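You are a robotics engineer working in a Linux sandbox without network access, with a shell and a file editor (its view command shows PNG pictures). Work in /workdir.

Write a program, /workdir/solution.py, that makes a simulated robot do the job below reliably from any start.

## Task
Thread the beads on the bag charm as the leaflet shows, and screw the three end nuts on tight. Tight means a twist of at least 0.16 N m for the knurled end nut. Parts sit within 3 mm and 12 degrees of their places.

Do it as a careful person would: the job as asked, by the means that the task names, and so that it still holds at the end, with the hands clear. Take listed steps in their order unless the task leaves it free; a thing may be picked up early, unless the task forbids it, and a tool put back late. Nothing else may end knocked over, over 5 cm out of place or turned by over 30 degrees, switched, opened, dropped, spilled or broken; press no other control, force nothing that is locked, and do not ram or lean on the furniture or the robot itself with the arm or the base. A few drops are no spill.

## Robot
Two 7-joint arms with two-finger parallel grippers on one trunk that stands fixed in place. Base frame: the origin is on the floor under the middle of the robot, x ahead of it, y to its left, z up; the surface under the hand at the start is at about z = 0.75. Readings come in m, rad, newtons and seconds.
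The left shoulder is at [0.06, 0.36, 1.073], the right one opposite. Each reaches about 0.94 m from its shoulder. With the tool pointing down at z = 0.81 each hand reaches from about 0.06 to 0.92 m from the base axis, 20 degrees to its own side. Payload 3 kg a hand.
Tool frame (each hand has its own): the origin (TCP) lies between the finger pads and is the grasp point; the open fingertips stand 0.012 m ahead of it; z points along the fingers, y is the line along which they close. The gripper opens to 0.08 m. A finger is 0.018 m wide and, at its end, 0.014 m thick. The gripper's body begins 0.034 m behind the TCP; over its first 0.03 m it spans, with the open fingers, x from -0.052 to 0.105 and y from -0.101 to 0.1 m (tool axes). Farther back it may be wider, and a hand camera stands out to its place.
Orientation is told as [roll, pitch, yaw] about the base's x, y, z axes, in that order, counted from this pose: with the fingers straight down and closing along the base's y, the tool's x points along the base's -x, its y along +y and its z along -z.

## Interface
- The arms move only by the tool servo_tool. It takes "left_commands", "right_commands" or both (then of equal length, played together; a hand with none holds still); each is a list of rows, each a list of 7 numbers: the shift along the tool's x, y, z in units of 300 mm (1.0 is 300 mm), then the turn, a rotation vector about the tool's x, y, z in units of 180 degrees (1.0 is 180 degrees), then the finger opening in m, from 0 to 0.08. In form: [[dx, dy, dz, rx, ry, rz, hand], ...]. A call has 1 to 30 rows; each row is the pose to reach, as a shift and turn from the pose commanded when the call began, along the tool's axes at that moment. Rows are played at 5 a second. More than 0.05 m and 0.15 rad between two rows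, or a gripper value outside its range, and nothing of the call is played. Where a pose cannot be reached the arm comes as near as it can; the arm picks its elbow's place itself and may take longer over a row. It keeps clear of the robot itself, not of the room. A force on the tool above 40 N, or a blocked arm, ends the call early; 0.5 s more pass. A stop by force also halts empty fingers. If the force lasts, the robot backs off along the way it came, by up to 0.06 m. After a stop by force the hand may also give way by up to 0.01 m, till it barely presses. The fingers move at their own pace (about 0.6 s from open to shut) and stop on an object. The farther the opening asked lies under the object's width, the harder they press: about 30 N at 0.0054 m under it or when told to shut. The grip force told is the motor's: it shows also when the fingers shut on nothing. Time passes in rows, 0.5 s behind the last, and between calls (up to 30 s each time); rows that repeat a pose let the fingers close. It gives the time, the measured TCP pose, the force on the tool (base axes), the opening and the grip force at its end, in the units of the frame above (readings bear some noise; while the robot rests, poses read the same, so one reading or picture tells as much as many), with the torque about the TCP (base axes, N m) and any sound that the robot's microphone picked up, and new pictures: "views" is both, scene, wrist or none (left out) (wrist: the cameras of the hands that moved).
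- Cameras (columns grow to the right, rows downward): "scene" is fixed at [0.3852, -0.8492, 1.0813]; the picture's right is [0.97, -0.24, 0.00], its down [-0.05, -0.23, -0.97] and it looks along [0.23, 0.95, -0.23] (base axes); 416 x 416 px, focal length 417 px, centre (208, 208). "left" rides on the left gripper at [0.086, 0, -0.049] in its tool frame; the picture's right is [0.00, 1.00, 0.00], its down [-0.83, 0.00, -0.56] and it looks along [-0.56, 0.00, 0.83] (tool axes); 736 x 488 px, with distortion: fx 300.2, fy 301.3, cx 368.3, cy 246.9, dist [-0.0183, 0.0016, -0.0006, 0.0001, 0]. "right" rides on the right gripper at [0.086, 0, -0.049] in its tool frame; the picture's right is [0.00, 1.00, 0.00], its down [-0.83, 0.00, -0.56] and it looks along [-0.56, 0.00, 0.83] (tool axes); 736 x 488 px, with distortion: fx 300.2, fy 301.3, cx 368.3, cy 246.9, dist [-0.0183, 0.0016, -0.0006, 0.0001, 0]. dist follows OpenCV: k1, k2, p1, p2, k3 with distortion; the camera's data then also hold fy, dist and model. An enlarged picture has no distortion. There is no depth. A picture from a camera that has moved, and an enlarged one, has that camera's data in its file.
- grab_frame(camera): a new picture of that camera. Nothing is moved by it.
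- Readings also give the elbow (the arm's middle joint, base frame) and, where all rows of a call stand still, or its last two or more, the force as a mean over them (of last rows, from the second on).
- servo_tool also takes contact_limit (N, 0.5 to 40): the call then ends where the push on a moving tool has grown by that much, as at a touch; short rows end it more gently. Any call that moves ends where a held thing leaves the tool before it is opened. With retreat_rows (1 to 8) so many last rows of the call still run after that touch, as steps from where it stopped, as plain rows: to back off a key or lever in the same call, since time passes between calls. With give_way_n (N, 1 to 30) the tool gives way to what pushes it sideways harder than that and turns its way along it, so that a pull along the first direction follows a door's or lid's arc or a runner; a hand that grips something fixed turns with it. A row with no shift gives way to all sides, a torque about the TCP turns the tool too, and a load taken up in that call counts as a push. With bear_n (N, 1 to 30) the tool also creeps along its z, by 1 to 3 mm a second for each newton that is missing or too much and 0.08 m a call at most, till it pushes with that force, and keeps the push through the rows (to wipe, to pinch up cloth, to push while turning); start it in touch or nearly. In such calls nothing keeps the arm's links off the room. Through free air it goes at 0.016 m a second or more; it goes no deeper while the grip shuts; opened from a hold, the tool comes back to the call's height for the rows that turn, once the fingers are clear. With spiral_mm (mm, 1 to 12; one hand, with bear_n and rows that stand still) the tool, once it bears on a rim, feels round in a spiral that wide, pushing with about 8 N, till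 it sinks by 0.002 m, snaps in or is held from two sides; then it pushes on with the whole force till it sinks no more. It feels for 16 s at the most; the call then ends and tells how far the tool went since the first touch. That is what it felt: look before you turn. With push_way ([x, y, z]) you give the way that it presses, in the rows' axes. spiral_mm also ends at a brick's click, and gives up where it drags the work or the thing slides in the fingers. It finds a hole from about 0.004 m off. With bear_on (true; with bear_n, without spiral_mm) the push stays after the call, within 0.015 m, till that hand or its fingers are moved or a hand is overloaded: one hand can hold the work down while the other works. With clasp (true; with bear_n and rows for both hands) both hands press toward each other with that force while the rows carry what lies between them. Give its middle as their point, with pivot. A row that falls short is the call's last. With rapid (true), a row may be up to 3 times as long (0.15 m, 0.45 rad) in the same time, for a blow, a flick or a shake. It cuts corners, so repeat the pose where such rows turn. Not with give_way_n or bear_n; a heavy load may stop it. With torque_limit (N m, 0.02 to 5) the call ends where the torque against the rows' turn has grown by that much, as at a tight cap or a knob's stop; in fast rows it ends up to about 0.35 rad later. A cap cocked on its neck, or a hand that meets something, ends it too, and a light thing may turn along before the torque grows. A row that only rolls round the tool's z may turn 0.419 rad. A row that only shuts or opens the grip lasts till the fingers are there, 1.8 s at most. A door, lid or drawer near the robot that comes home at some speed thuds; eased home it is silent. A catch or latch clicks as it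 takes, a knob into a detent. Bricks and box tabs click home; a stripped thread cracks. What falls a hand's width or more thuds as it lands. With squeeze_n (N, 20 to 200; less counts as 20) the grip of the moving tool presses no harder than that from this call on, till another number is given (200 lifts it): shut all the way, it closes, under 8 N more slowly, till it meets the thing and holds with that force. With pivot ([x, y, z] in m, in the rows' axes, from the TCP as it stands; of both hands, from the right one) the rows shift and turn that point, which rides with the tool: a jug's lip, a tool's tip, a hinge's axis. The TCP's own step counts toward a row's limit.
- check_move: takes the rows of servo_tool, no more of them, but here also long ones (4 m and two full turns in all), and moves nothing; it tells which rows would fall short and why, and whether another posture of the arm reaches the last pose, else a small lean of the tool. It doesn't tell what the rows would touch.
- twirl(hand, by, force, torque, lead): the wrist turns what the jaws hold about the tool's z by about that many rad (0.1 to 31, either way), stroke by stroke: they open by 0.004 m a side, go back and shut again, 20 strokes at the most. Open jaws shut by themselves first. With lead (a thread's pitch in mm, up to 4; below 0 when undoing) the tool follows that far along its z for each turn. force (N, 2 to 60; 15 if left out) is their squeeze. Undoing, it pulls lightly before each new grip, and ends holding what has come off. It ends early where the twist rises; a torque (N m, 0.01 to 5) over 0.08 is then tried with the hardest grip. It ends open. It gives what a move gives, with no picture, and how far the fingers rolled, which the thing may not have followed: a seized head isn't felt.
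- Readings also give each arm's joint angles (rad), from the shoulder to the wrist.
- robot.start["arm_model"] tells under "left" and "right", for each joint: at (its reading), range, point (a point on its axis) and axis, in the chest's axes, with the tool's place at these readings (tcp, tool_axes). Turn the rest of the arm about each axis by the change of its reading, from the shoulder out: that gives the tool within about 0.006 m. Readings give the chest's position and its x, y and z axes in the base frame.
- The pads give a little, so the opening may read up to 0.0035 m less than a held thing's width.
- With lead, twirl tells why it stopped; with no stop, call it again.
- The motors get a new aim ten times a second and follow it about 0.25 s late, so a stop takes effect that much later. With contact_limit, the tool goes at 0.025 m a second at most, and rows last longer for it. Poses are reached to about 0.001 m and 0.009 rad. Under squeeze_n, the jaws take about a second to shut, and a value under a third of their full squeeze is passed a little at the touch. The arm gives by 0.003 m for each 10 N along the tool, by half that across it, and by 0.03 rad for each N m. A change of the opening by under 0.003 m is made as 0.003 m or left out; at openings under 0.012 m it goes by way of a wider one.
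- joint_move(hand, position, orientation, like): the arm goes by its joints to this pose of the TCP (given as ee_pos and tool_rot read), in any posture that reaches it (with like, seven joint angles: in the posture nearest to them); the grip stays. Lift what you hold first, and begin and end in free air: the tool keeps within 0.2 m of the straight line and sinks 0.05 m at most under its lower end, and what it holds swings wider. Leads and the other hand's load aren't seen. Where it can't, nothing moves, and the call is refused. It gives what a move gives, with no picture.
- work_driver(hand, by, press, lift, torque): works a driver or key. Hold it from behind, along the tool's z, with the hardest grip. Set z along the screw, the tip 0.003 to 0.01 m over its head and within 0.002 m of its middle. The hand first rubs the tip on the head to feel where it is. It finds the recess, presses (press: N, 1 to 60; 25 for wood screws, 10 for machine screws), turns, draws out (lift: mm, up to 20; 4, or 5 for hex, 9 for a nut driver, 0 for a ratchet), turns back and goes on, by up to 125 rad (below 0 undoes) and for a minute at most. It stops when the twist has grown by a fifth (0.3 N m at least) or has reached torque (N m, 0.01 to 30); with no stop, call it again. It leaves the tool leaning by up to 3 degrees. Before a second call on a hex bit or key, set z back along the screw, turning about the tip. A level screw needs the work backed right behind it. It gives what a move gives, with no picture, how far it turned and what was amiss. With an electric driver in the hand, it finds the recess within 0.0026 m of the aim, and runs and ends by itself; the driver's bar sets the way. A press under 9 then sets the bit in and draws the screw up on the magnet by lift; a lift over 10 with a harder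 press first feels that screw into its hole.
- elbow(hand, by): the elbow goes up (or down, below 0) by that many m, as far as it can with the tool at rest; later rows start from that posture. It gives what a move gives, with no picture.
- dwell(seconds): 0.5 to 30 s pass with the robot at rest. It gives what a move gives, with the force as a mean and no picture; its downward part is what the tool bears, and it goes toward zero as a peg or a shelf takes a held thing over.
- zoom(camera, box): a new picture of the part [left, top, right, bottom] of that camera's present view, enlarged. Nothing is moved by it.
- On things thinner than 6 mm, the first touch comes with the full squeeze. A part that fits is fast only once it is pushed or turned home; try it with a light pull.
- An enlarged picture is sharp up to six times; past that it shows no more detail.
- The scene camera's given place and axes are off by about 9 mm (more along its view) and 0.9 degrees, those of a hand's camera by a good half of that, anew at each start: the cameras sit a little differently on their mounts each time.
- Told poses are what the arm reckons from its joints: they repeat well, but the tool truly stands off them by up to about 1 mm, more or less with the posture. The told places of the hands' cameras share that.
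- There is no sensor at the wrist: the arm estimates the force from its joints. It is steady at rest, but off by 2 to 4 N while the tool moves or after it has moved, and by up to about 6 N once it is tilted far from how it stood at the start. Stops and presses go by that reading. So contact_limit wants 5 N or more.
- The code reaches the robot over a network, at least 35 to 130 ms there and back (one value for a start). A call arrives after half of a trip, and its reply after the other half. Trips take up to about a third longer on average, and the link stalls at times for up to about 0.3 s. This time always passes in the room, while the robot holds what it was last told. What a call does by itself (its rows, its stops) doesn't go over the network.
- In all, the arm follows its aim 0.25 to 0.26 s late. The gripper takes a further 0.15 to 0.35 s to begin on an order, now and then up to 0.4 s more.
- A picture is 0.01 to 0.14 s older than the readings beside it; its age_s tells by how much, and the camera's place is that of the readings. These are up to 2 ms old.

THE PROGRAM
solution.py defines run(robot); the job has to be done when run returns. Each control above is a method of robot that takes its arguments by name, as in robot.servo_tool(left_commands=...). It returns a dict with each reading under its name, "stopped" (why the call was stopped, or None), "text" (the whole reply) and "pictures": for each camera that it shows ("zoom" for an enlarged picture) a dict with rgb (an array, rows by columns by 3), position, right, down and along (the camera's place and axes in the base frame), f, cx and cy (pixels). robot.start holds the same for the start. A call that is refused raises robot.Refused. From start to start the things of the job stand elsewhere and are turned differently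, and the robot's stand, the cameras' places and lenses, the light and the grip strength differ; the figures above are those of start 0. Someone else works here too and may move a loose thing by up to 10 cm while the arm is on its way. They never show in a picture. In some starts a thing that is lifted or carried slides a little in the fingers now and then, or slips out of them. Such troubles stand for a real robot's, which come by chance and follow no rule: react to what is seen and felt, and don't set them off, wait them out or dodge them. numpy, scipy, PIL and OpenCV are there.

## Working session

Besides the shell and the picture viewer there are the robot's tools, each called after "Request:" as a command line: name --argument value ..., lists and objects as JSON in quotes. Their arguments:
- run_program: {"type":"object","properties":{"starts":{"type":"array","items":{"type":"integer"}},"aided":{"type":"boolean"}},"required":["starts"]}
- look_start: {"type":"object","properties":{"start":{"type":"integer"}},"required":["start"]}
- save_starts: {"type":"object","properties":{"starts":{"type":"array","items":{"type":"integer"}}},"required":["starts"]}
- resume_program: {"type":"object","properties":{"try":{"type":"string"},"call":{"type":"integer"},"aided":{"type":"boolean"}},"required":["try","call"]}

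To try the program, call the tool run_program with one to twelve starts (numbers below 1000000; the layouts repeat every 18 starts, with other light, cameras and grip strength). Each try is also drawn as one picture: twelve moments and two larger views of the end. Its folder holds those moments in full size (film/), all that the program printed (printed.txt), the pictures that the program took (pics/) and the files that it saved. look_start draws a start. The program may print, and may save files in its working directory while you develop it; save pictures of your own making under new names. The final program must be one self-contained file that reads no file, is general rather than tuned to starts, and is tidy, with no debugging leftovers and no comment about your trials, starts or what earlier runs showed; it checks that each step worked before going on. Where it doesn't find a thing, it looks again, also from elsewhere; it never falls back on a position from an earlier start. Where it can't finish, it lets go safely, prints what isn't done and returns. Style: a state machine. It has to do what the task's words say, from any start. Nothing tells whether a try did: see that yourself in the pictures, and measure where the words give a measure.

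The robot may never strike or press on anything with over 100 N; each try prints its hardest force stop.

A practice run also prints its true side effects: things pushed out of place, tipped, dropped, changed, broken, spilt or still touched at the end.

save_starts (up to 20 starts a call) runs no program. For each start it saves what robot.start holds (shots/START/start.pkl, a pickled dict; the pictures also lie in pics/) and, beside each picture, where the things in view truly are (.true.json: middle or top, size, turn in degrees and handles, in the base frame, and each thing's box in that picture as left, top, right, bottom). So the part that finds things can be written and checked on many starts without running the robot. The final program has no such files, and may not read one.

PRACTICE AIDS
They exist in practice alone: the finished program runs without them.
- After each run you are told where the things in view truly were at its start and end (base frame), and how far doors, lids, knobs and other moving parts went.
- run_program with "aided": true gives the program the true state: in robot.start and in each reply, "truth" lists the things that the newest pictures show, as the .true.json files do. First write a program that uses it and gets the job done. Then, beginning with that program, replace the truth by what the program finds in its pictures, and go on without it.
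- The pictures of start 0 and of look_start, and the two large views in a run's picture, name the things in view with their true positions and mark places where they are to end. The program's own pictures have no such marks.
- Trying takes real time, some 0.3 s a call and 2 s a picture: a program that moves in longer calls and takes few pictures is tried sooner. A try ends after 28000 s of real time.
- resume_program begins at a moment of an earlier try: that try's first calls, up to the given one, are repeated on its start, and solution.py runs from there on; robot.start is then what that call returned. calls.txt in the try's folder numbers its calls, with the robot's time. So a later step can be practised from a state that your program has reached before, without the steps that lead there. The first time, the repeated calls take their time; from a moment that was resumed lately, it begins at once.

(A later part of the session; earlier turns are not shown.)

```bash
cd /workdir; cat dev/hook.py; cat dev/x_drop2.py; cat dev/mk.sh; cat dev/res.py; grep -n "" runs/035_start200/log.txt | tail -80 | cut -c1-260
```

```text
# ======== development hook (not part of the final program) ========
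import pickle as _pickle, time as _time, traceback as _tb
_RESUME = None; _LOG = None; _REC = []; _S = dict(calls=0, truth=[], t=0.0, known={}, job=None, elbow=[0, 9, 0, 9])
def _log(*a):
    print('%6.1f #%d' % (_S['t'], _S['calls']), *a, file=_LOG, flush=True)
def _mm(v): return np.round(np.asarray(v) * 1000, 1).tolist()
_K = {0.015: 'gold', 0.017: 'white', 0.018: 'teal', 0.019: 'red'}
def _kind(t):
    return 'nut' if 'nut' in t['name'] else _K.get((t.get('size') or [0])[0]) if 'bead' in t['name'] else None
def _near(c):
    ts = [t for t in _S['truth'] if _kind(t)]
    if not ts: return ''
    t = min(ts, key=lambda t: np.linalg.norm(c - t['centre']))
    return 'TRUE %s tilt %s err %s' % (_kind(t), t.get('tilt'), _mm(c - t['centre']))
class _Proxy:
    def __init__(s, r): s._r = r; s.start = r.start; s.Refused = r.Refused
    def __getattr__(s, name):
        def call(**kw):
            try: r = getattr(s._r, name)(**kw)
            except s._r.Refused as e:
                _S['calls'] += 1; _log('REFUSED', name, e); raise
            _S['calls'] += 1; _S['t'] = r.get('time_s', _S['t'])
            if 'left_elbow' in r:
                e = _S['elbow']; _S['elbow'] = [max(e[0], r['left_elbow'][1]), min(e[1], r['left_elbow'][2]), min(e[2], r['right_elbow'][1]), min(e[3], r['right_elbow'][2])]
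                if r['left_elbow'][1] > max(e[0], 0.47): _log('   left elbow', r['left_elbow'], r['left_ee_pos'], r['left_tool_rot'])
            if r.get('truth'): _S['truth'] = r['truth']
            extra = [l for l in r['text'].split('\n') if not l.startswith(('left', 'right', 'chest', 'time_s', 'stops so'))] if name not in ('zoom', 'grab_frame') else []
            if extra:
                h = kw.get('hand') or [k for k in kw if k.endswith('_commands')][0][:-9]
                _log('   reply', name, r[h + '_ee_pos'], r[h + '_wrist_force'], 'gap', r[h + '_finger_gap'], ' / '.join(extra)[:150])
            return r
        return call
_vi = View.__init__
def _view_init(s, picture, eye, axes): _vi(s, picture, eye, axes); s.call = _S['calls']
View.__init__ = _view_init
def _vrec(v): return dict(call=v.call, eye=v.eye, axes=v.axes, f=v.focal, middle=v.middle)
def _rec(tag, views, **kw): _REC.append(dict(tag=tag, views=[_vrec(v) for v in views], truth=_S['truth'], **kw))
def _wrap(name, after):
    f = globals()[name]
    def g(*a):
        r = f(*a); after(r, *a); return r
    globals()[name] = g
def _part(p): return '%s %s axis %s score %.2f' % ('/'.join(p.kinds), _mm(p.centre), np.round(p.axis, 2).tolist(), p.score)
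def _a_pads(r, views, gaps): _log('   pads', _mm(r[0]), _mm(rotation_vector(r[1])), '%.2f' % r[2]); _rec('pads', views, gaps=gaps)
def _a_board(r, views, *a): _log('   board', _mm(r[0]), '%.2f' % r[1]); _rec('board', views, result=r)
def _a_leaf(r, views, *a): _log('   leaflet', _mm(r[0]), '%.2f' % r[1]); _rec('leaflet', views, result=r)
def _a_meas(r, views, guess):
    _log('   part', _part(r), 'moved', _mm(r.centre - guess.centre), 'bottom %.1f' % (r.bottom * 1000), _near(r.centre)); _rec('part', views, result=tuple(r), guess=tuple(guess))
def _a_tip(r, views, guess, reach):
    bar = [t['centre'] for t in _S['truth'] if t['name'] == 'charm bar']; pin = _S['job'].step.pin
    e = 'TRUE err tool %s' % _mm((r[0] - [bar[0][0], bar[0][1] + 0.035 * pin, PIN_TOPS[pin]]) @ _S['job'].arm.pose.axes) if bar else ''
    if len(views) > 1 or r[1] < 0.55: _log('   tip', len(views), _mm(r[0]), '%.2f' % r[1], e)
    _rec('tip', views, result=r, guess=guess)
def _a_pin(r, view, kind, tip, heights):
    _log('   on pin', _part(r), 'dz %.1f' % ((r.centre[2] - np.mean(heights)) * 1000), _near(r.centre)); _rec('pin', [view], result=tuple(r), tip=tip, heights=heights)
def _a_hand(r, view, arm):
    at, axes = arm.measured()
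    _log('   in hand', _part(r), 'expected', _mm(arm.held.centre), np.round(arm.held.axis, 2).tolist(), 'gap', arm.opening, _near(at + axes @ arm.held.centre))
    _rec('hand', [view], result=tuple(r.out_of(at, axes)), expected=tuple(arm.held.out_of(at, axes)), pose=(at, axes))
def _pose(p): return '%s yaw %.0f lean %.0f' % (_mm(p.at), p.yaw / DEG, p.lean / DEG)
def _a_grasp(r, scene, arms, part, step, failed):
    if _S.get('state') != 'pick': return
    if r is None: _log('   no grasp'); return
    _log('   grasp', r.arm.name, _pose(r.pose), 'direct' if r.direct else 'staged', 'in tool', _mm(part.into(r.pose.at, r.pose.axes).centre),
         'room %.1f' % (1000 * clearance(scene.obstacles(part), r.arm, r.pose.shifted((scene.surface(part) - part.bottom) * UP), open_gap(part.kind), scene.surface(part))), 'stretch %.3f' % r.arm.stretch(r.pose))
def _a_down(r, *a): _log('   set down', r and _pose(r))
for _n, _f in (('fit_pads', _a_pads), ('find_board', _a_board), ('find_leaflet', _a_leaf), ('measure_part', _a_meas), ('find_tip', _a_tip),
               ('find_on_pin', _a_pin), ('find_in_hand', _a_hand), ('plan_grasp', _a_grasp), ('plan_set_down', _a_down)):
    _wrap(_n, _f)
_SNAPS = []
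def _snap(j):
    T = lambda p: None if p is None else tuple(p)
    arms = [dict(name=a.name, side=a.side, shoulder=a.shoulder, pose=T(a.pose), aim=a.aim, gap=a.gap, held=T(a.held), size=a.size, correction=a.correction,
                 mount=(a.mount.focal, a.mount.middle, a.mount.eye, a.mount.axes)) for a in j.arms]
    plain = {k: v for k, v in j.__dict__.items() if isinstance(v, (int, bool)) or k == 'tip'}
    return dict(arms=arms, arm=j.arms.index(j.arm), plain=plain, todo=len(j.todo), mirages=list(j.mirages), part=T(j.part),
                scene=j.scene and (j.scene.board, j.scene.leaflet, [T(p) for p in j.scene.parts]))
def _restore(robot, d, state):
    for a in d['arms']:
        robot.start.setdefault('pictures', {})[a['name']] = dict(rgb=np.zeros((488, 736, 3)), f=a['mount'][0], cx=368, cy=244, position=[0, 0, 0], right=[1, 0, 0], down=[0, 1, 0], along=[0, 0, 1])
    robot.start['chest axes'] = np.eye(3); robot.start['chest position'] = [0, 0, 1.073]
    j = Job(robot)
    for a, e in zip(j.arms, d['arms']):
        a.pose, a.aim, a.gap, a.held, a.correction = Pose(*e['pose']), e['aim'], e['gap'], e['held'] and Part(*e['held']), e['correction']
        a.mount.focal, a.mount.middle, a.mount.eye, a.mount.axes = e['mount']
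    j.__dict__.update(d['plain']); j.arm = j.arms[d['arm']]; j.todo = STEPS[len(STEPS) - d['todo']:]; j.mirages = d['mirages']; j.part = d['part'] and Part(*d['part'])
    if d['scene']:
        j.scene = Scene(*d['scene'][:2]); j.scene.parts = [Part(*p) for p in d['scene'][2]]
        j.part = next((p for p in j.scene.parts if j.part and np.allclose(p.centre, j.part.centre)), j.part)
    if state != 'calibrate': j.calibrate = lambda: getattr(j, state)
    return j
def _state(name):
    f = getattr(Job, name)
    def g(s):
        _S['state'] = name; _SNAPS.append((_S['calls'], name, _snap(s)))
        _log(name.upper(), tuple(s.todo[0]) if s.todo and name in ('choose', 'confirm') else '', s.arm.name if name in ('align',) else '', 'real %.0f' % (_time.time() - _S['t0']) if name == 'choose' else '')
        try: r = f(s)
        except Setback as e: _log('   SETBACK', e); raise
        if name == 'search' and s.scene:
            _log('   found', len(s.scene.parts), ' '.join('%s(%d,%d)%.2f' % ('/'.join(k[0] for k in p.kinds), *(s.scene.to_board(p.centre)[:2] * 1000), p.score) for p in s.scene.parts))
            _REC.append(dict(tag='found', views=[], parts=[tuple(p) for p in s.scene.parts]))
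        return r
    setattr(Job, name, g)
for _n in 'calibrate survey locate search choose inspect pick set_down align thread seat screw tighten confirm recover finish give_up'.split(): _state(_n)
_re = Arm.raise_elbow
def _raise(s):
    n, e, p, t = _S['calls'], s.reading[s.name + '_elbow'], s.measured()[0], _S['t']; _re(s)
    if _S['calls'] > n: _log('   elbow', s.name, e, '->', s.reading[s.name + '_elbow'], 'tool moved', _mm(s.measured()[0] - p), 'took %.1f' % (_S['t'] - t))
Arm.raise_elbow = _raise
_tg = Arm.tighten
def _tighten(s, torque):
    r = _tg(s, torque); _log('   torque', torque, r); return r
Arm.tighten = _tighten
_st = Arm.stroke
def _stroke(s, goal, gap):
    _st(s, goal, gap)
    if _S['job'].strokes == 20: _log('   grip', s.reading[s.name + '_grip_force'], 'gap', s.opening)
Arm.stroke = _stroke
_low = Arm.lower
def _lower(s, height, **kw):
    r = _low(s, height, **kw); at, axes = s.measured()
    if r or not kw: _log('   lower left %.1f' % (r * 1000), 'miss', _mm((at - s.pose.at) @ axes), 'F', s.reading[s.name + '_wrist_force'], 'gap', s.opening)
    return r
Arm.lower = _lower
def run(robot):
    global _LOG
    _LOG = open('log.txt', 'w'); _S['t0'] = _time.time()
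    try:
        job = _S['job'] = _restore(_Proxy(robot), *_RESUME[1:]) if _RESUME else Job(_Proxy(robot))
        if _RESUME: _S['calls'] = _RESUME[0]
        globals().get('_prepare', lambda job: None)(job)
        job.run()
    except Exception:
        _log(_tb.format_exc()); print('CRASH', _tb.format_exc()[-600:])
    _log('END real %.0f' % (_time.time() - _S['t0']))
    _log('ELBOW left y max %.3f  z min %.3f  right y min %.3f z min %.3f' % tuple(_S['elbow']))
    _pickle.dump(_REC, open('rec.pkl', 'wb')); _pickle.dump(_SNAPS, open('snap.pkl', 'wb'))

# practice only: the program itself opens the fingers on the way, to exercise the recovery
def _prepare(job):
    rng = np.random.default_rng(int(abs(job.arms[0].mount.eye[0]) * 1e7 + job.arms[0].mount.focal * 1000) + _SEED)
    D = dict(rows=None, step=None, n=0, spot=None)
    play = Arm.play
    def p(s, rows, goal, **kw):
        if s.held is None or _S.get('state') != 'align' or kw: return play(s, rows, goal, **kw)
        if D['step'] != len(job.todo): D.update(step=len(job.todo), rows=int(rng.integers(8, 27)))
        if D['rows'] is None: return play(s, rows, goal, **kw)
        if D['rows'] >= len(rows): D['rows'] -= len(rows); return play(s, rows, goal, **kw)
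        k, D['rows'] = D['rows'], None; kind = s.held.kind
        rows = rows[:k] + [(a, b, s.opening + 4 * MM) for a, b, _ in (rows[k:] + rows[-1:] * 3)[:3]]
        play(s, rows, goal); s.start_afresh(); s.set_fingers(0.0)
        _log('   DROP', kind, job.step.pin, 'at', _mm(job.scene.to_board(s.measured()[0])))
        raise Setback('practice drop')
    Arm.play = p
    def seat(s):
        s.feel_for_pin(s.tip[2] + THREAD_LENGTH - 3 * MM, 7.2 * MM); s.let_go(); s.come_free(); return s.advance
    Job.seat = seat
    Job.tighten = lambda s: s.advance
    def give_up(s):
        global STEPS
        loose = [(_kind(t), _mm(s.scene.to_board(np.array(t['centre']))), t.get('tilt')) for t in _S['truth'] if _kind(t) == s.step.kind]
        _log('   LOST', tuple(s.step), loose); s.attempt(s.come_free)
        k = len(STEPS) - len(s.todo); STEPS = STEPS[:k] + STEPS[k + 1:]
        return s.advance
    Job.give_up = give_up
    Job.MOST_SEARCHES = 4
_SEED = 0
#!/bin/bash
cd /workdir; cat dev/sol.py dev/hook.py "$@" > solution.py; python3 -c "import ast;ast.parse(open('solution.py').read())"
"""python3 dev/res.py TRY CALL [state] [extra.py]: build solution.py to resume from a snapshot"""
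import pickle,sys,base64
t,call=sys.argv[1],int(sys.argv[2]); rest=sys.argv[3:]
extras=[a for a in rest if a.endswith('.py')]; st=[a for a in rest if not a.endswith('.py')]
c,name,d=[x for x in pickle.load(open(f'/workdir/runs/{t}/snap.pkl','rb')) if x[0]==call and (not st or x[1]==st[0])][0]
src=open('/workdir/dev/sol.py').read()+open('/workdir/dev/hook.py').read()
src+="\nimport base64\n_RESUME = _pickle.loads(base64.b64decode(%r))\n"%base64.b64encode(pickle.dumps((c,d,name)))
for e in extras: src+=open(e).read()
open('/workdir/solution.py','w').write(src); print('resume',t,c,name)
532:1395.6 #880    found 12 n/w(46,114)0.89 g(-15,-21)0.79 t(-44,44)0.75 n/w(-164,-100)0.73 n/w(-212,104)0.72 n/w(-186,-148)0.69 n/w(-119,-156)0.63 r(-148,-132)0.62 n/w(-137,-86)0.58 t(-134,-166)0.48 n/w(-142,-148)0.46 g(-186,-100)0.42
533:1395.6 #880 CHOOSE (0, 'nut')  real 1796
534:1395.6 #880 INSPECT   
535:1399.6 #881    elbow right [0.301, -0.26, 1.2699] -> [0.2849, -0.2359, 1.2749] tool moved [0.1, -0.2, 0.3] took 4.0
536:1404.0 #883    elbow left [-0.0538, 0.442, 1.3681] -> [-0.0561, 0.4109, 1.3739] tool moved [-0.2, -0.2, -0.3] took 1.1
537:1409.5 #887    part nut [698.9, 214.4, 769.6] axis [0.0, 0.0, 1.0] score 1.00 moved [2.1, 0.4, 0.6] bottom 762.6 TRUE nut tilt 0 err [0.9, -0.6, 0.6]
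538:1409.5 #887 PICK   
539:1409.5 #887    grasp left [698.9, 214.4, 777.6] yaw -75 lean 0 direct in tool [0.0, 0.0, 8.0] room 16.3 stretch 0.574
540:1415.8 #889    lower left 0.2 miss [0.1, 0.0, -0.2] F [-1.6, -0.5, 0.7] gap 0.0224
541:1417.5 #890    lower left -0.8 miss [-0.3, 0.0, 0.8] F [-1.5, -1.3, 0.8] gap 0.0224
542:1420.5 #892 ALIGN  left 
543:1423.4 #894    tip 1 [666.1, 89.1, 869.0] 0.02 TRUE err tool [-12.8, 208.6, 0.0]
544:1425.2 #896    tip 1 [661.7, 108.0, 869.1] 0.09 TRUE err tool [4.5, 217.3, -0.1]
545:1425.2 #896    SETBACK the tip of the middle pin is not seen
546:1425.2 #896 RECOVER   
547:1425.2 #896 SET_DOWN   
548:1425.2 #896    set down [700.9, 224.7, 776.3] yaw -60 lean 0
549:1429.9 #898    lower left 0.1 miss [-0.1, 0.2, -0.1] F [1.6, 0.1, -0.2] gap 0.0143
550:1432.1 #899    lower left 1.3 miss [0.2, 0.4, 0.0] F [1.2, 1.1, 2.4] gap 0.0143
551:1435.0 #901 SURVEY   
552:1442.8 #906    board [646.0, 100.6, -0.8] 0.59
553:1442.8 #906    leaflet [825.2, 158.8, -45.5, 520.7] 0.77
554:1442.8 #906 LOCATE   
555:1447.3 #908    elbow left [-0.0551, 0.4341, 1.37] -> [-0.057, 0.403, 1.3752] tool moved [0.3, -0.1, 0.0] took 1.2
556:1450.8 #910    tip 1 [659.8, 100.3, 869.1] 0.02 TRUE err tool [-0.2, 210.9, -0.1]
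557:1452.5 #912    tip 1 [659.6, 107.7, 868.9] 0.09 TRUE err tool [5.6, 215.5, 0.1]
558:1452.5 #912    SETBACK the tip of the middle pin is not seen
559:1452.5 #912 RECOVER   
560:1453.9 #913 SEARCH   
561:1461.3 #924    found 17 n/w(-110,-151)0.76 n/w(-155,-93)0.74 n/w(-203,95)0.72 t(-39,41)0.71 n/w(51,124)0.71 r(-137,-123)0.69 g(-14,-23)0.69 t(-152,-131)0.66 n/w(-96,-144)0.54 n/w(-181,-152)0.54 g(-135,-164)0.51 n/w(-144,-178)0.48 n/w(-130,-104)0.44 n/w(-10
562:1461.3 #924 CHOOSE (0, 'nut')  real 1856
563:1461.3 #924 INSPECT   
564:1471.3 #929    part nut [701.5, 225.5, 769.9] axis [0.0, 0.0, 1.0] score 0.96 moved [3.3, 0.9, 0.9] bottom 762.9 TRUE nut tilt 0 err [0.5, 0.5, 0.9]
565:1471.3 #929 PICK   
566:1471.3 #929    grasp left [701.5, 225.5, 777.9] yaw -60 lean 0 direct in tool [0.0, 0.0, 8.0] room 4.9 stretch 0.574
567:1479.0 #931    lower left 0.3 miss [-0.3, 0.7, -0.3] F [1.6, -1.9, 0.4] gap 0.0209
568:1480.6 #932    lower left 0.2 miss [0.1, 0.3, -0.2] F [0.4, -1.9, 0.7] gap 0.0209
569:1483.9 #934 ALIGN  left 
570:1486.7 #936    tip 1 [652.4, 114.6, 869.0] 0.02 TRUE err tool [15.5, 214.4, 0.0]
571:1488.5 #938    tip 1 [657.5, 97.2, 869.1] 0.08 TRUE err tool [-1.1, 207.1, -0.1]
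572:1488.5 #938    SETBACK the tip of the middle pin is not seen
573:1488.5 #938 RECOVER   
574:1488.5 #938 SET_DOWN   
575:1488.5 #938    set down [696.0, 225.7, 777.1] yaw -60 lean 0
576:1493.3 #940    lower left -0.7 miss [0.1, 0.1, 0.7] F [0.5, 1.1, 0.2] gap 0.0143
577:1495.5 #941    reply servo_tool [0.6962, 0.2262, 0.778] [0.5, 2.1, 0.9] gap 0.0143 stopped in row 8 (left hand): the force on the tool changed by as much as was asked; the commanded pose now lies on the row's line, as far along as th
578:1495.5 #941    lower left 1.4 miss [0.3, 0.4, 0.0] F [0.5, 2.1, 0.9] gap 0.0143
579:1498.4 #943 SEARCH   
580:1507.6 #954    found 17 n/w(48,124)0.86 n/w(-206,104)0.82 t(-39,41)0.76 n/w(-158,-97)0.76 g(-12,-22)0.76 n/w(-113,-153)0.73 r(-141,-128)0.65 n/w(-183,-152)0.61 g(-135,-165)0.57 n/w(-131,-81)0.47 g(-181,-102)0.46 n/w(-138,-104)0.44 n/w(-138,-147)0.44 n/w(-1
581:1507.6 #954 CHOOSE (0, 'nut')  real 1905
582:1507.6 #954 INSPECT   
583:1514.2 #956    elbow left [-0.0558, 0.428, 1.371] -> [-0.0579, 0.3979, 1.375] tool moved [0.2, -0.4, 0.1] took 1.1
584:1519.4 #960    part nut [696.8, 226.5, 769.6] axis [0.0, 0.0, 1.0] score 0.94 moved [2.6, 1.9, 0.6] bottom 762.6 TRUE nut tilt 0 err [0.8, 0.5, 0.6]
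585:1519.4 #960 PICK   
586:1519.4 #960    grasp left [696.8, 226.5, 777.6] yaw -60 lean 0 direct in tool [0.0, 0.0, 8.0] room 7.7 stretch 0.570
587:1527.2 #962    lower left 0.3 miss [0.0, 0.4, -0.3] F [-0.6, 0.0, -0.5] gap 0.0209
588:1528.8 #963    lower left 0.6 miss [-0.1, 0.3, -0.6] F [-2.4, -1.1, -0.3] gap 0.0209
589:1532.3 #965 ALIGN  left 
590:1535.2 #967    tip 1 [652.1, 114.0, 869.1] 0.02 TRUE err tool [15.2, 213.8, -0.1]
591:1537.1 #969    tip 1 [659.5, 107.8, 868.9] 0.09 TRUE err tool [5.7, 215.5, 0.1]
592:1537.1 #969    SETBACK the tip of the middle pin is not seen
593:1537.1 #969 RECOVER   
594:1537.1 #969 SET_DOWN   
595:1537.1 #969    set down [696.2, 225.5, 777.6] yaw -60 lean 0
596:1541.9 #971    lower left 0.2 miss [0.4, 0.2, -0.2] F [-0.2, -0.6, -0.1] gap 0.0143
597:1544.1 #972    lower left 0.8 miss [0.5, 0.0, -0.8] F [-1.6, 0.5, 1.2] gap 0.0141
598:1547.0 #974 SURVEY   
599:1556.0 #979    board [646.4, 100.9, 0.1] 0.78
600:1556.0 #979    leaflet [825.3, 158.4, -45.8, 526.8] 0.86
601:1556.0 #979 LOCATE   
602:1563.0 #982    tip 1 [659.8, 101.8, 869.0] 0.01 TRUE err tool [0.8, 211.8, -0.0]
603:1564.8 #984    tip 1 [660.0, 107.9, 869.0] 0.09 TRUE err tool [5.4, 216.0, 0.0]
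604:1564.8 #984    SETBACK the tip of the middle pin is not seen
605:1564.8 #984 RECOVER   
606:1566.2 #985 SEARCH   
607:1566.2 #985    found 0 
608:1566.2 #985    LOST (0, 'nut') [('nut', [-128.5, -86.9, 769.0], 78), ('nut', [-98.5, -148.9, 776.0], 78), ('nut', [49.6, 125.1, 769.0], 0)]
609:1567.2 #986 FINISH   
610:1570.2 #987 END real 1964
611:1570.2 #987 ELBOW left y max 0.454  z min 1.167  right y min -0.469 z min 1.125
```

```bash
cd /workdir; awk '{n=substr($2,2)+0; if (n>=480 && n<=640) print}' runs/035_start200/log.txt | cut -c1-300; sed -n '505,545p' runs/035_start200/calls.txt | cut -c1-260
```

```text
 767.2 #480    tip 2 [659.7, 135.6, 853.9] 0.85 TRUE err tool [0.5, -0.1, 0.1]
 767.2 #481    in hand white [-0.1, 0.0, 6.0] axis [0.0, 0.0, -1.0] score 0.67 expected [0.2, 0.0, 6.4] [0.0, 0.0, -1.0] gap 0.0165 TRUE white tilt 0 err [-0.1, -0.5, 0.2]
 767.2 #481 THREAD   
 772.7 #483    lower left 0.9 miss [-0.4, -0.0, -0.9] F [-0.3, -1.2, 0.7] gap 0.0165
 774.0 #484 CONFIRM (1, 'white')  
 775.8 #486    on pin white [659.0, 136.2, 826.9] axis [0.0, 0.0, 1.0] score 0.95 dz -1.0 TRUE white tilt 0 err [-0.0, 0.2, -1.1]
 775.8 #486 CHOOSE (0, 'red')  real 889
 775.8 #486 INSPECT   
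 777.0 #487    elbow right [0.3109, -0.183, 1.1836] -> [0.3109, -0.183, 1.1836] tool moved [0.0, 0.0, 0.0] took 1.2
 782.2 #491    part red [736.9, -51.6, 769.5] axis [0.0, 0.0, 1.0] score 1.29 moved [2.1, 0.0, 0.5] bottom 762.0 TRUE red tilt 0 err [-0.1, 0.4, 0.5]
 782.2 #491 PICK   
 782.2 #491    grasp right [736.9, -51.6, 775.3] yaw 60 lean 0 direct in tool [0.0, 0.0, 5.8] room 18.1 stretch 0.662
 786.9 #493    lower left 0.7 miss [0.2, 0.1, -0.7] F [0.0, -1.1, -0.1] gap 0.0253
 788.5 #494    lower left -0.0 miss [0.5, -0.2, 0.0] F [-1.5, -0.2, 0.6] gap 0.0253
 792.1 #496 ALIGN  right 
 793.0 #497    elbow right [0.3511, -0.2609, 1.1829] -> [0.3511, -0.2609, 1.1829] tool moved [-0.1, 0.0, -0.1] took 0.9
 797.9 #501    tip 2 [659.4, 100.7, 869.3] 0.87 TRUE err tool [0.6, 0.2, -0.3]
 797.9 #502    in hand red [-0.6, -0.0, 5.7] axis [0.0, -0.0, -1.0] score 0.74 expected [-0.5, 0.0, 5.9] [0.0, -0.0, -1.0] gap 0.0176 TRUE red tilt 0 err [-0.3, -0.0, 0.4]
 797.9 #502 THREAD   
 803.7 #504    lower left -0.7 miss [0.4, 0.3, 0.7] F [-1.4, -0.6, 0.7] gap 0.0176
 804.9 #505 CONFIRM (0, 'red')  
 806.7 #507    on pin red [659.4, 100.7, 830.3] axis [0.0, 0.0, 1.0] score 0.82 dz 0.5 TRUE red tilt 0 err [-0.6, -0.3, 1.3]
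 806.7 #507 CHOOSE (0, 'white')  real 921
 806.7 #507 INSPECT   
 811.7 #511    part nut [591.5, 9.8, 770.6] axis [0.0, 0.0, 1.0] score 1.03 moved [0.7, -2.7, 1.6] bottom 763.6 TRUE nut tilt 0 err [-0.5, -0.2, 1.6]
 811.7 #511 CHOOSE (0, 'white')  real 928
 811.7 #511 INSPECT   
 819.6 #513    elbow left [-0.0521, 0.4541, 1.3649] -> [-0.054, 0.432, 1.3711] tool moved [0.2, -0.7, 0.1] took 1.1
 825.6 #518    part nut [570.3, 261.4, 769.6] axis [0.0, 0.0, 1.0] score 0.92 moved [3.2, 0.8, 0.6] bottom 762.6 TRUE nut tilt 0 err [0.3, 0.4, 0.6]
 825.6 #518 CHOOSE (0, 'white')  real 940
 825.6 #518 INSPECT   
 839.6 #525    SETBACK the right arm falls short of its aim
 839.6 #525 RECOVER   
 843.3 #529    SETBACK the right arm falls short of its aim
 843.3 #529 RECOVER   
 846.7 #533    SETBACK the right arm falls short of its aim
 846.7 #533 RECOVER   
 850.3 #537    SETBACK the right arm falls short of its aim
 850.3 #537 RECOVER   
 851.5 #538 SEARCH   
 852.5 #539    elbow right [0.2632, -0.154, 1.225] -> [0.2632, -0.154, 1.225] tool moved [0.0, 0.0, 0.0] took 1.0
 862.9 #548    elbow left [-0.056, 0.435, 1.369] -> [-0.0581, 0.4039, 1.3742] tool moved [0.1, -0.1, -0.1] took 1.1
 865.1 #553    found 7 n/w(-81,160)0.90 n/w(-210,104)0.78 g(-15,-21)0.78 w/n(-60,-88)0.78 n/w(-91,-27)0.76 t(-18,9)0.75 n/w(-107,243)0.41
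 865.1 #553 CHOOSE (0, 'white')  real 975
 865.1 #553 INSPECT   
 876.9 #559    part nut [591.5, 10.0, 770.7] axis [0.0, 0.0, 1.0] score 1.03 moved [2.2, -2.7, 1.7] bottom 763.7 TRUE nut tilt 0 err [-0.5, 0.0, 1.7]
 876.9 #559 CHOOSE (0, 'white')  real 988
 876.9 #559 INSPECT   
 883.1 #563    part nut [560.4, 71.3, 769.6] axis [0.0, 0.0, 1.0] score 1.05 moved [3.0, -1.5, 0.6] bottom 762.6 TRUE nut tilt 0 err [-0.6, 0.3, 0.6]
 883.1 #563 CHOOSE (0, 'white')  real 998
 883.1 #563 INSPECT   
 895.2 #568    part nut [570.3, 261.3, 769.7] axis [0.0, 0.0, 1.0] score 0.91 moved [2.7, 0.6, 0.7] bottom 762.7 TRUE nut tilt 0 err [0.3, 0.3, 0.7]
 895.2 #568 CHOOSE (0, 'white')  real 1011
 895.2 #568 INSPECT   
 909.3 #575    SETBACK the right arm falls short of its aim
 909.3 #575 RECOVER   
 912.9 #579    SETBACK the right arm falls short of its aim
 912.9 #579 RECOVER   
 916.4 #583    SETBACK the right arm falls short of its aim
 916.4 #583 RECOVER   
 920.0 #587    SETBACK the right arm falls short of its aim
 920.0 #587 RECOVER   
 921.1 #588 SEARCH   
 922.0 #589    elbow right [0.2399, -0.139, 1.2329] -> [0.2399, -0.139, 1.2329] tool moved [0.0, 0.0, 0.0] took 0.9
 934.3 #602    found 7 n/w(-60,-90)0.84 n/w(-82,162)0.84 n/w(-91,-27)0.76 t(-18,9)0.73 n/w(-210,102)0.73 g(-15,-21)0.73 n/w(-108,240)0.41
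 934.3 #602 CHOOSE (0, 'white')  real 1043
 934.3 #602 INSPECT   
 945.4 #607    part nut [560.6, 71.4, 769.4] axis [0.0, 0.0, 1.0] score 1.04 moved [3.2, -1.4, 0.4] bottom 762.4 TRUE nut tilt 0 err [-0.4, 0.4, 0.4]
 945.4 #607 CHOOSE (0, 'white')  real 1053
 945.4 #607 INSPECT   
 952.8 #611    part nut [591.6, 10.1, 769.9] axis [0.0, 0.0, 1.0] score 1.02 moved [2.2, -0.6, 0.9] bottom 762.9 TRUE nut tilt 0 err [-0.4, 0.1, 0.9]
 952.8 #611 CHOOSE (0, 'white')  real 1062
 952.8 #611 INSPECT   
 964.4 #616    part nut [570.2, 261.5, 770.3] axis [0.0, 0.0, 1.0] score 0.94 moved [2.6, -1.2, 1.3] bottom 763.3 TRUE nut tilt 0 err [0.2, 0.5, 1.3]
 964.4 #616 CHOOSE (0, 'white')  real 1074
 964.4 #616 INSPECT   
 978.5 #623    SETBACK the right arm falls short of its aim
 978.5 #623 RECOVER   
 982.0 #627    SETBACK the right arm falls short of its aim
 982.0 #627 RECOVER   
 985.6 #631    SETBACK the right arm falls short of its aim
 985.6 #631    LOST (0, 'white') [('white', [-204.5, 100.1, 758.0], 90), ('white', [11.6, -35.7, 840.0], 0), ('white', [9.5, 35.3, 828.0], 0)]
 989.3 #635 CHOOSE (-1, 'nut')  real 1090
 989.3 #635 INSPECT   
 994.6 #640    part nut [591.6, 10.1, 770.4] axis [0.0, 0.0, 1.0] score 1.03 moved [-0.0, -0.1, 0.4] bottom 763.4 TRUE nut tilt 0 err [-0.4, 0.1, 1.4]
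 994.6 #640 PICK   
 994.6 #640    grasp right [591.6, 10.1, 778.4] yaw 60 lean 0 direct in tool [0.0, 0.0, 8.0] room 14.2 stretch 0.566
505 804.9 s servo_tool
506 806.7 s servo_tool
507 806.8 s zoom
508 810.1 s servo_tool
509 810.2 s zoom
510 811.7 s servo_tool
511 811.9 s zoom
512 818.5 s servo_tool
513 819.6 s elbow
514 822.8 s servo_tool
515 824.0 s servo_tool
516 824.1 s zoom
517 825.6 s servo_tool
518 825.7 s zoom
519 831.5 s servo_tool
520 835.8 s servo_tool
521 836.8 s servo_tool
522 837.0 s zoom
523 838.0 s servo_tool
524 838.8 s servo_tool
525 839.6 s servo_tool
526 840.9 s servo_tool
527 841.7 s servo_tool
528 842.5 s servo_tool
529 843.3 s servo_tool
530 844.3 s servo_tool
531 845.1 s servo_tool
532 845.9 s servo_tool
533 846.7 s servo_tool
534 847.9 s servo_tool
535 848.7 s servo_tool
536 849.5 s servo_tool
537 850.3 s servo_tool
538 851.5 s servo_tool
539 852.5 s elbow
540 853.8 s servo_tool
541 857.2 s servo_tool
542 857.3 s zoom
543 857.5 s zoom
544 857.6 s zoom
545 857.7 s zoom
```

```bash
cd /workdir; awk '{n=substr($2,2)+0; if (n>=640 && n<=800) print}' runs/035_start200/log.txt | cut -c1-330; grep -h -E "DROP|LOST" runs/035_start20*/log.txt | cut -c1-200 | head -90
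```

```text
 994.6 #640    part nut [591.6, 10.1, 770.4] axis [0.0, 0.0, 1.0] score 1.03 moved [-0.0, -0.1, 0.4] bottom 763.4 TRUE nut tilt 0 err [-0.4, 0.1, 1.4]
 994.6 #640 PICK   
 994.6 #640    grasp right [591.6, 10.1, 778.4] yaw 60 lean 0 direct in tool [0.0, 0.0, 8.0] room 14.2 stretch 0.566
1002.4 #642    lower left -0.2 miss [-0.6, -0.5, 0.2] F [-1.0, 0.9, 1.1] gap 0.0231
1004.0 #643    lower left 0.0 miss [-0.5, -0.0, -0.0] F [-1.7, 1.1, 0.0] gap 0.0231
1007.0 #645 ALIGN  right 
1013.9 #649    DROP nut -1 at [11.2, -35.3, 878.1]
1013.9 #649    SETBACK practice drop
1013.9 #649 RECOVER   
1016.7 #651 CONFIRM (-1, 'nut')  
1018.2 #653    on pin nut [658.6, 63.5, 855.3] axis [0.0, 0.0, 1.0] score -0.06 dz -0.5 TRUE white tilt 0 err [-2.4, -1.5, 15.3]
1022.5 #655    on pin nut [660.6, 64.3, 858.3] axis [0.0, 0.0, 1.0] score 0.05 dz 2.5 TRUE white tilt 0 err [-0.4, -0.7, 18.3]
1024.9 #657    on pin nut [659.5, 65.8, 856.8] axis [0.0, 0.0, 1.0] score 0.12 dz 1.0 TRUE white tilt 0 err [-1.5, 0.8, 16.8]
1027.9 #659    on pin nut [660.3, 64.8, 856.8] axis [0.0, 0.0, 1.0] score 0.21 dz 1.0 TRUE white tilt 0 err [-0.7, -0.2, 16.8]
1027.9 #659    SETBACK the nut part is not on the right pin
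1027.9 #659 RECOVER   
1031.0 #661 SEARCH   
1038.9 #672    found 7 n/w(-81,160)0.89 n/w(-92,-32)0.77 g(-15,-21)0.77 n/w(-210,104)0.76 t(-18,9)0.75 n/w(-108,230)0.41 n/w(194,-376)0.40
1038.9 #672 CHOOSE (-1, 'nut')  real 1155
1038.9 #672 INSPECT   
1044.9 #674    elbow right [-0.0519, -0.4601, 1.3631] -> [-0.0551, -0.437, 1.3689] tool moved [0.3, -0.2, 1.1] took 1.1
1050.7 #678    part nut [560.8, 71.6, 769.0] axis [0.0, 0.0, 1.0] score 1.04 moved [3.4, 2.8, 0.0] bottom 762.0 TRUE nut tilt 0 err [-0.2, 0.6, 0.0]
1050.7 #678 PICK   
1050.7 #678    grasp right [560.8, 71.6, 777.0] yaw 45 lean 0 direct in tool [0.0, 0.0, 8.0] room 15.2 stretch 0.580
1057.3 #680    lower left 0.1 miss [-0.1, -0.2, -0.1] F [-1.1, 0.4, 0.6] gap 0.0222
1058.9 #681    lower left -0.5 miss [0.1, -0.3, 0.5] F [-2.5, 0.5, 1.2] gap 0.0222
1062.2 #683 ALIGN  right 
1069.2 #688    tip 2 [660.5, 65.5, 854.0] 0.78 TRUE err tool [0.7, 0.0, -0.0]
1069.2 #689    in hand nut [-0.1, -0.0, 7.3] axis [0.0, -0.0, -1.0] score 0.46 expected [0.1, 0.0, 7.5] [0.0, -0.0, -1.0] gap 0.0143 TRUE nut tilt 0 err [-0.8, 0.5, 0.4]
1073.7 #691    lower left 3.7 miss [0.4, 0.2, -0.0] F [-1.3, -1.0, 5.9] gap 0.0141
1078.2 #694 CHOOSE (1, 'nut')  real 1202
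1078.2 #694 INSPECT   
1088.6 #700    part nut [570.1, 261.6, 770.1] axis [0.0, 0.0, 1.0] score 0.92 moved [2.5, 0.8, 1.1] bottom 763.1 TRUE nut tilt 0 err [0.1, 0.6, 1.1]
1088.6 #700 PICK   
1088.6 #700    grasp left [570.1, 261.6, 778.1] yaw -45 lean 0 direct in tool [0.0, 0.0, 8.0] room 46.0 stretch 0.441
1095.7 #702    lower left -0.0 miss [0.2, 0.1, 0.0] F [-0.2, -2.7, 1.0] gap 0.0209
1097.3 #703    lower left 0.3 miss [0.3, -0.1, -0.3] F [0.4, -2.3, -0.4] gap 0.0209
1100.2 #705 ALIGN  left 
1104.8 #709    tip 2 [660.7, 135.0, 853.6] 0.83 TRUE err tool [-0.5, 0.5, 0.4]
1104.8 #710    in hand nut [-0.2, 0.5, 8.5] axis [0.0, -0.0, -1.0] score 0.43 expected [-0.2, 0.0, 8.5] [0.0, -0.0, -1.0] gap 0.0132 TRUE nut tilt 0 err [0.0, 0.2, 0.5]
1108.1 #712    DROP nut 1 at [10.1, 35.0, 871.8]
1108.1 #712 RECOVER   
1109.7 #713 SET_DOWN   
1109.7 #713    set down [575.6, 150.2, 777.5] yaw -60 lean 0
1112.5 #714    reply servo_tool [0.5814, 0.1457, 0.8249] [-0.2, 1.1, 5.6] gap 0.0136 stopped in row 10 (left hand): the force on the tool passed its limit at 50 N (the readings are from after the stop); the commanded pose is now the me
1112.5 #714    SETBACK the left arm was stopped: stopped in row 10 (left hand): the force on the tool passed its limit at 50 N (the readings are from after the stop); the commanded pose is now the measured one
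1112.5 #714    SETBACK the left arm was stopped: stopped in row 10 (left hand): the force on the tool passed its limit at 50 N (the readings are from after the stop); the commanded pose is now the measured one
1112.5 #714 RECOVER   
1114.1 #715 SET_DOWN   
1114.1 #715    set down [575.6, 150.2, 777.5] yaw -60 lean 0
1116.7 #717    reply servo_tool [0.5836, 0.1448, 0.8224] [1.7, 1.0, 0.5] gap 0.0139 stopped in row 2 (left hand): the force on the tool passed its limit at 69 N (the readings are from after the stop); the commanded pose is now the mea
1116.7 #717    SETBACK the left arm was stopped: stopped in row 2 (left hand): the force on the tool passed its limit at 69 N (the readings are from after the stop); the commanded pose is now the measured one
1116.7 #717    SETBACK the left arm was stopped: stopped in row 2 (left hand): the force on the tool passed its limit at 69 N (the readings are from after the stop); the commanded pose is now the measured one
1116.7 #717 RECOVER   
1119.5 #719 SET_DOWN   
1119.5 #719    set down [575.6, 150.2, 777.5] yaw -60 lean 0
1122.0 #721    reply servo_tool [0.5826, 0.1491, 0.8199] [-0.8, 0.3, 3.6] gap 0.0134 stopped in row 2 (left hand): the force on the tool passed its limit at 48 N (the readings are from after the stop); the commanded pose is now the mea
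1122.0 #721    SETBACK the left arm was stopped: stopped in row 2 (left hand): the force on the tool passed its limit at 48 N (the readings are from after the stop); the commanded pose is now the measured one
1122.0 #721    SETBACK the left arm was stopped: stopped in row 2 (left hand): the force on the tool passed its limit at 48 N (the readings are from after the stop); the commanded pose is now the measured one
1122.0 #721 RECOVER   
1124.9 #723 SET_DOWN   
1124.9 #723    set down [575.6, 150.2, 777.5] yaw -60 lean 0
1126.6 #724    reply servo_tool [0.5821, 0.1497, 0.82] [0.9, -2.0, 3.4] gap 0.0134 stopped in row 5 (left hand): the force on the tool passed its limit at 43 N (the readings are from after the stop); the commanded pose is now the mea
1126.6 #724    SETBACK the left arm was stopped: stopped in row 5 (left hand): the force on the tool passed its limit at 43 N (the readings are from after the stop); the commanded pose is now the measured one
1126.6 #724    SETBACK the left arm was stopped: stopped in row 5 (left hand): the force on the tool passed its limit at 43 N (the readings are from after the stop); the commanded pose is now the measured one
1126.6 #724 RECOVER   
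1129.5 #726 SET_DOWN   
1129.5 #726    set down [575.6, 150.2, 777.5] yaw -60 lean 0
1131.2 #727    reply servo_tool [0.582, 0.1513, 0.8198] [-0.1, 0.3, 2.7] gap 0.0132 stopped in row 5 (left hand): the force on the tool passed its limit at 44 N (the readings are from after the stop); the commanded pose is now the mea
1131.2 #727    SETBACK the left arm was stopped: stopped in row 5 (left hand): the force on the tool passed its limit at 44 N (the readings are from after the stop); the commanded pose is now the measured one
1131.2 #727    SETBACK the left arm was stopped: stopped in row 5 (left hand): the force on the tool passed its limit at 44 N (the readings are from after the stop); the commanded pose is now the measured one
1131.2 #727 RECOVER   
1134.1 #729 SET_DOWN   
1134.1 #729    set down [575.6, 150.2, 777.5] yaw -60 lean 0
1135.8 #730    reply servo_tool [0.5815, 0.1513, 0.8202] [-2.0, -1.1, 5.2] gap 0.0132 stopped in row 5 (left hand): the force on the tool passed its limit at 46 N (the readings are from after the stop); the commanded pose is now the mea
1135.8 #730    SETBACK the left arm was stopped: stopped in row 5 (left hand): the force on the tool passed its limit at 46 N (the readings are from after the stop); the commanded pose is now the measured one
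1135.8 #730    SETBACK the left arm was stopped: stopped in row 5 (left hand): the force on the tool passed its limit at 46 N (the readings are from after the stop); the commanded pose is now the measured one
1135.8 #730 RECOVER   
1138.6 #732 SET_DOWN   
1138.6 #732    set down [575.6, 150.2, 777.5] yaw -60 lean 0
1140.3 #733    reply servo_tool [0.5809, 0.1513, 0.8203] [0.6, 0.2, 3.9] gap 0.0132 stopped in row 5 (left hand): the force on the tool passed its limit at 47 N (the readings are from after the stop); the commanded pose is now the mea
1140.3 #733    SETBACK the left arm was stopped: stopped in row 5 (left hand): the force on the tool passed its limit at 47 N (the readings are from after the stop); the commanded pose is now the measured one
1140.3 #733    SETBACK the left arm was stopped: stopped in row 5 (left hand): the force on the tool passed its limit at 47 N (the readings are from after the stop); the commanded pose is now the measured one
1140.3 #733 RECOVER   
1143.2 #735 SET_DOWN   
1143.2 #735    set down [575.6, 150.2, 777.5] yaw -60 lean 0
1144.8 #736    reply servo_tool [0.5813, 0.1513, 0.8212] [0.2, -1.6, 3.9] gap 0.0132 stopped in row 5 (left hand): the force on the tool passed its limit at 47 N (the readings are from after the stop); the commanded pose is now the mea
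1144.8 #736    SETBACK the left arm was stopped: stopped in row 5 (left hand): the force on the tool passed its limit at 47 N (the readings are from after the stop); the commanded pose is now the measured one
1144.8 #736    SETBACK the left arm was stopped: stopped in row 5 (left hand): the force on the tool passed its limit at 47 N (the readings are from after the stop); the commanded pose is now the measured one
1144.8 #736 RECOVER   
1147.6 #738 SET_DOWN   
1147.6 #738    set down [575.6, 150.2, 777.5] yaw -60 lean 0
1149.0 #739    reply servo_tool [0.5792, 0.1503, 0.8287] [1.3, -0.9, 2.5] gap 0.0 stopped in row 3 (left hand): the held thing left the tool; the commanded pose is now the measured one
1149.0 #739    SETBACK the left arm was stopped: stopped in row 3 (left hand): the held thing left the tool; the commanded pose is now the measured one
1149.0 #739    SETBACK the left arm was stopped: stopped in row 3 (left hand): the held thing left the tool; the commanded pose is now the measured one
1149.0 #739 RECOVER   
1152.0 #741 SEARCH   
1155.4 #742    reply servo_tool [0.5904, 0.2702, 1.0604] [0.7, 0.4, -1.2] gap 0.0801 heard: thud
1161.1 #752    found 16 n/w(-124,50)0.82 n/w(-210,98)0.74 g(-15,-21)0.73 t(-44,44)0.72 n/w(-43,-66)0.71 n/w(-134,-18)0.69 r(-123,8)0.68 t(-107,16)0.68 n/w(-72,16)0.65 t(-118,-28)0.65 n/w(-133,-34)0.64 n/w(-151,54)0.50 g(-91,-27)0.49 g(-96,56)0.47 n/w(-110,230)0.46 n/w(196,-378)0.40
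1161.1 #752 CHOOSE (1, 'nut')  real 1489
1161.1 #752 INSPECT   
1172.2 #757    part white [580.3, 117.8, 768.5] axis [-0.27, 0.96, 0.0] score 0.59 moved [1.6, 1.8, -0.5] bottom 760.1 TRUE teal tilt 90 err [35.3, 5.8, -1.5]
1172.2 #757 CHOOSE (1, 'nut')  real 1501
1172.2 #757 INSPECT   
1179.0 #761    part white [528.9, 146.4, 770.8] axis [-0.29, 0.96, 0.0] score 0.78 moved [2.2, -3.7, 1.8] bottom 762.3 TRUE white tilt 90 err [-1.1, 0.4, 0.8]
1179.0 #761 CHOOSE (1, 'nut')  real 1510
1179.0 #761 INSPECT   
1196.0 #766    part nut [505.2, 74.6, 771.8] axis [-1.0, -0.01, 0.0] score 0.83 moved [-11.5, -7.5, 14.8] bottom 764.4 TRUE nut tilt 88 err [0.2, -0.4, 0.8]
1196.0 #766 PICK   
1196.0 #766    grasp right [503.2, 74.6, 782.1] yaw 1 lean 40 staged in tool [5.1, 0.0, 9.2] room 3.4 stretch 0.478
1205.6 #768    lower left -0.1 miss [-0.5, 0.6, 0.6] F [-2.7, 0.2, 0.8] gap 0.0224
1207.2 #769    lower left 0.1 miss [-0.1, -0.3, -0.0] F [-2.2, -1.2, 1.9] gap 0.0224
1210.2 #771 SET_DOWN   
1210.2 #771    set down [559.6, -44.7, 776.6] yaw 30 lean -45
1212.8 #772    elbow right [0.0629, -0.0641, 1.21] -> [0.1301, -0.101, 1.2589] tool moved [-0.2, 0.0, 0.2] took 2.6
1220.4 #775    lower left 0.2 miss [-0.6, -0.0, -0.9] F [-0.2, -1.7, 2.2] gap 0.0134
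1222.7 #776    lower left 1.1 miss [-0.1, -0.1, -0.1] F [-1.5, -2.5, 3.8] gap 0.0134
1225.5 #778 INSPECT   
1229.6 #782    part white [536.7, -54.2, 772.1] axis [0.87, 0.49, 0.0] score 0.78 moved [-14.1, -4.3, 3.1] bottom 763.7 TRUE white tilt 77 err [0.7, 0.8, -0.9]
1229.6 #782 CHOOSE (1, 'nut')  real 1619
1229.6 #782 INSPECT   
1241.4 #787    SETBACK the right arm falls short of its aim
1241.4 #787    LOST (1, 'nut') [('nut', [-131.6, -86.1, 770.0], 77), ('nut', [-101.5, -148.1, 777.0], 77), ('nut', [-41.6, -63.0, 769.0], 89)]
1244.8 #791 CHOOSE (0, 'nut')  real 1629
1244.8 #791 INSPECT   
1246.2 #792    elbow right [0.2581, -0.1579, 1.236] -> [0.2389, -0.1451, 1.2409] tool moved [-0.5, -0.4, -0.4] took 1.4
1252.3 #797    part nut [609.6, 37.3, 769.4] axis [0.65, 0.76, 0.0] score 0.96 moved [3.0, 3.3, 0.4] bottom 762.0 TRUE nut tilt 89 err [0.6, 0.3, 0.4]
1252.3 #797 PICK   
1252.3 #797    grasp left [609.0, 36.6, 779.8] yaw -130 lean -35 staged in tool [-5.2, -0.0, 9.1] room 4.0 stretch 0.553
1256.2 #798    elbow right [0.303, -0.2821, 1.277] -> [0.2889, -0.2597, 1.284] tool moved [-0.1, 0.3, -0.1] took 3.9
  86.3 #59    DROP gold -1 at [-19.0, -10.5, 902.7]
 241.1 #161    DROP teal 0 at [4.8, -3.7, 896.9]
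 484.8 #305    LOST (1, 'teal') [('teal', [8.6, 0.7, 816.0], 0), ('teal', [8.6, -34.3, 827.0], 0), ('teal', [-18.4, 7.7, 773.0], 90)]
 609.4 #379    LOST (0, 'gold') [('gold', [8.6, 35.7, 815.0], 0), ('gold', [8.6, -35.3, 815.0], 0), ('gold', [-16.4, -23.3, 770.0], 0)]
 641.0 #393    DROP white -1 at [24.4, 51.3, 919.6]
 712.9 #440    DROP white 1 at [9.6, 35.2, 877.6]
 985.6 #631    LOST (0, 'white') [('white', [-204.5, 100.1, 758.0], 90), ('white', [11.6, -35.7, 840.0], 0), ('white', [9.5, 35.3, 828.0], 0)]
1013.9 #649    DROP nut -1 at [11.2, -35.3, 878.1]
1108.1 #712    DROP nut 1 at [10.1, 35.0, 871.8]
1241.4 #787    LOST (1, 'nut') [('nut', [-131.6, -86.1, 770.0], 77), ('nut', [-101.5, -148.1, 777.0], 77), ('nut', [-41.6, -63.0, 769.0], 89)]
1383.4 #867    DROP nut 0 at [17.3, 51.1, 889.4]
1566.2 #985    LOST (0, 'nut') [('nut', [-128.5, -86.9, 769.0], 78), ('nut', [-98.5, -148.9, 776.0], 78), ('nut', [49.6, 125.1, 769.0], 0)]
 153.2 #102    DROP teal -1 at [-20.2, -10.6, 903.2]
 306.2 #200    DROP teal 1 at [9.4, 35.0, 877.9]
 556.6 #363    DROP white 0 at [-18.8, -24.8, 918.4]
 666.9 #430    DROP nut -1 at [9.7, -34.8, 871.3]
 993.0 #618    LOST (-1, 'nut') [('nut', [-77.1, 111.7, 769.0], 0), ('nut', [-75.2, 49.7, 769.0], 0), ('nut', [-38.3, -152.4, 769.0], 89)]
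1061.3 #662    DROP nut 1 at [-19.7, 10.8, 903.3]
1236.0 #777    LOST (1, 'nut') [('nut', [-28.7, 19.3, 769.0], 89), ('nut', [50.3, 125.3, 769.0], 0), ('nut', [-37.7, -151.7, 769.0], 89)]
1355.6 #848    DROP nut 0 at [-24.4, 164.6, 862.7]
1463.5 #921    LOST (0, 'nut') [('nut', [-24.2, 173.7, 769.0], 0), ('nut', [-75.2, 50.7, 769.0], 0), ('nut', [-38.2, -152.3, 769.0], 89)]
  62.8 #45    DROP gold -1 at [10.0, -35.4, 877.9]
 116.5 #78    DROP gold 1 at [-4.0, 35.9, 893.6]
 322.9 #215    DROP gold 0 at [-19.8, -24.0, 918.0]
 441.9 #293    LOST (0, 'gold') [('gold', [10.5, 34.3, 815.0], 0), ('gold', [-11.4, -11.7, 770.0], 0), ('gold', [10.6, -34.7, 815.0], 0)]
 499.8 #323    DROP white -1 at [11.1, -35.0, 877.6]
 555.9 #360    DROP red 0 at [6.1, 3.2, 897.4]
 692.6 #447    LOST (0, 'red') [('red', [-6.9, 15.7, 772.0], 0)]
 812.4 #513    DROP nut -1 at [10.6, -35.1, 871.2]
1084.5 #664    LOST (-1, 'nut') [('nut', [-51.3, 64.9, 769.0], 0), ('nut', [-58.5, -31.1, 769.0], 0), ('nut', [-67.3, 124.9, 769.0], 0)]
1158.6 #709    DROP nut 1 at [33.3, 94.9, 870.7]
1390.4 #854    LOST (1, 'nut') [('nut', [-53.2, 65.3, 769.0], 0), ('nut', [-60.3, -30.7, 769.0], 0), ('nut', [51.8, 124.2, 769.0], 0)]
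1422.6 #877    DROP nut 0 at [-38.6, -29.0, 888.6]
1555.3 #967    LOST (0, 'nut') [('nut', [-73.0, 49.0, 769.0], 0), ('nut', [-140.0, -132.0, 757.0], 0), ('nut', [53.0, 124.0, 769.0], 0)]
  94.7 #62    DROP gold -1 at [9.4, -34.3, 878.2]
 287.4 #189    DROP teal 0 at [9.8, 1.0, 893.0]
 486.3 #310    DROP teal 1 at [-19.4, 9.7, 902.9]
 621.7 #392    LOST (1, 'teal') [('teal', [8.2, -0.7, 816.0], 0), ('teal', [10.3, -35.7, 827.0], 0), ('teal', [-16.8, 12.3, 771.0], 0)]
 652.0 #406    DROP gold 0 at [5.0, 7.1, 919.3]
 691.6 #451    LOST (0, 'gold') [('gold', [113.2, 28.3, 769.0], 90), ('gold', [9.2, 35.3, 815.0], 0), ('gold', [10.3, -35.7, 815.0], 180)]
 715.2 #463    DROP white -1 at [-19.7, -59.8, 907.2]
 790.5 #514    DROP white 1 at [9.6, 35.5, 878.1]
1190.0 #750    DROP white 0 at [-30.5, 14.4, 910.2]
1256.2 #796    DROP nut -1 at [9.9, -35.7, 878.8]
1284.8 #816    DROP nut 1 at [10.0, 35.5, 871.4]
1540.0 #981    LOST (1, 'nut') [('nut', [25.2, 149.0, 769.0], 0), ('nut', [-84.2, -1.7, 769.0], 0), ('nut', [-121.1, 44.3, 771.0], 102)]
1769.2 #1100    DROP nut 0 at [-1.2, 45.3, 894.8]
1863.8 #1156    LOST (0, 'nut') [('nut', [25.0, 149.6, 769.0], 0), ('nut', [-84.1, -2.3, 769.0], 0), ('nut', [-119.1, 44.7, 771.0], 102)]
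  90.9 #63    DROP gold 1 at [-19.0, 10.7, 902.5]
 217.1 #149    DROP teal 1 at [9.3, 33.7, 878.2]
 429.0 #287    DROP red 0 at [-19.0, 10.7, 915.1]
 632.6 #402    DROP white 0 at [-19.1, -24.3, 918.6]
 785.2 #486    DROP nut -1 at [10.6, -35.1, 877.9]
 895.1 #557    DROP nut 1 at [-19.6, 10.6, 903.4]
1005.0 #619    DROP nut 0 at [-21.8, -22.5, 915.8]
 129.0 #82    DROP gold 1 at [9.8, 35.3, 877.6]
 238.9 #154    DROP teal 0 at [-20.5, -31.2, 914.4]
 470.6 #316    LOST (0, 'gold') [('gold', [10.8, 35.7, 815.0], 0), ('gold', [-1.1, 21.6, 770.0], 0), ('gold', [11.3, -34.3, 815.0], 0)]
 493.9 #328    DROP white -1 at [-37.9, -24.8, 897.2]
 566.7 #374    DROP white 1 at [-37.2, 187.0, 876.9]
 673.3 #439    DROP red 0 at [5.1, -3.9, 896.8]
 812.9 #528    LOST (0, 'red') [('red', [-12.1, -19.0, 772.0], 0)]
 868.0 #555    DROP white 0 at [-18.8, -24.2, 918.0]
 974.1 #616    DROP nut -1 at [10.6, -35.4, 877.5]
```

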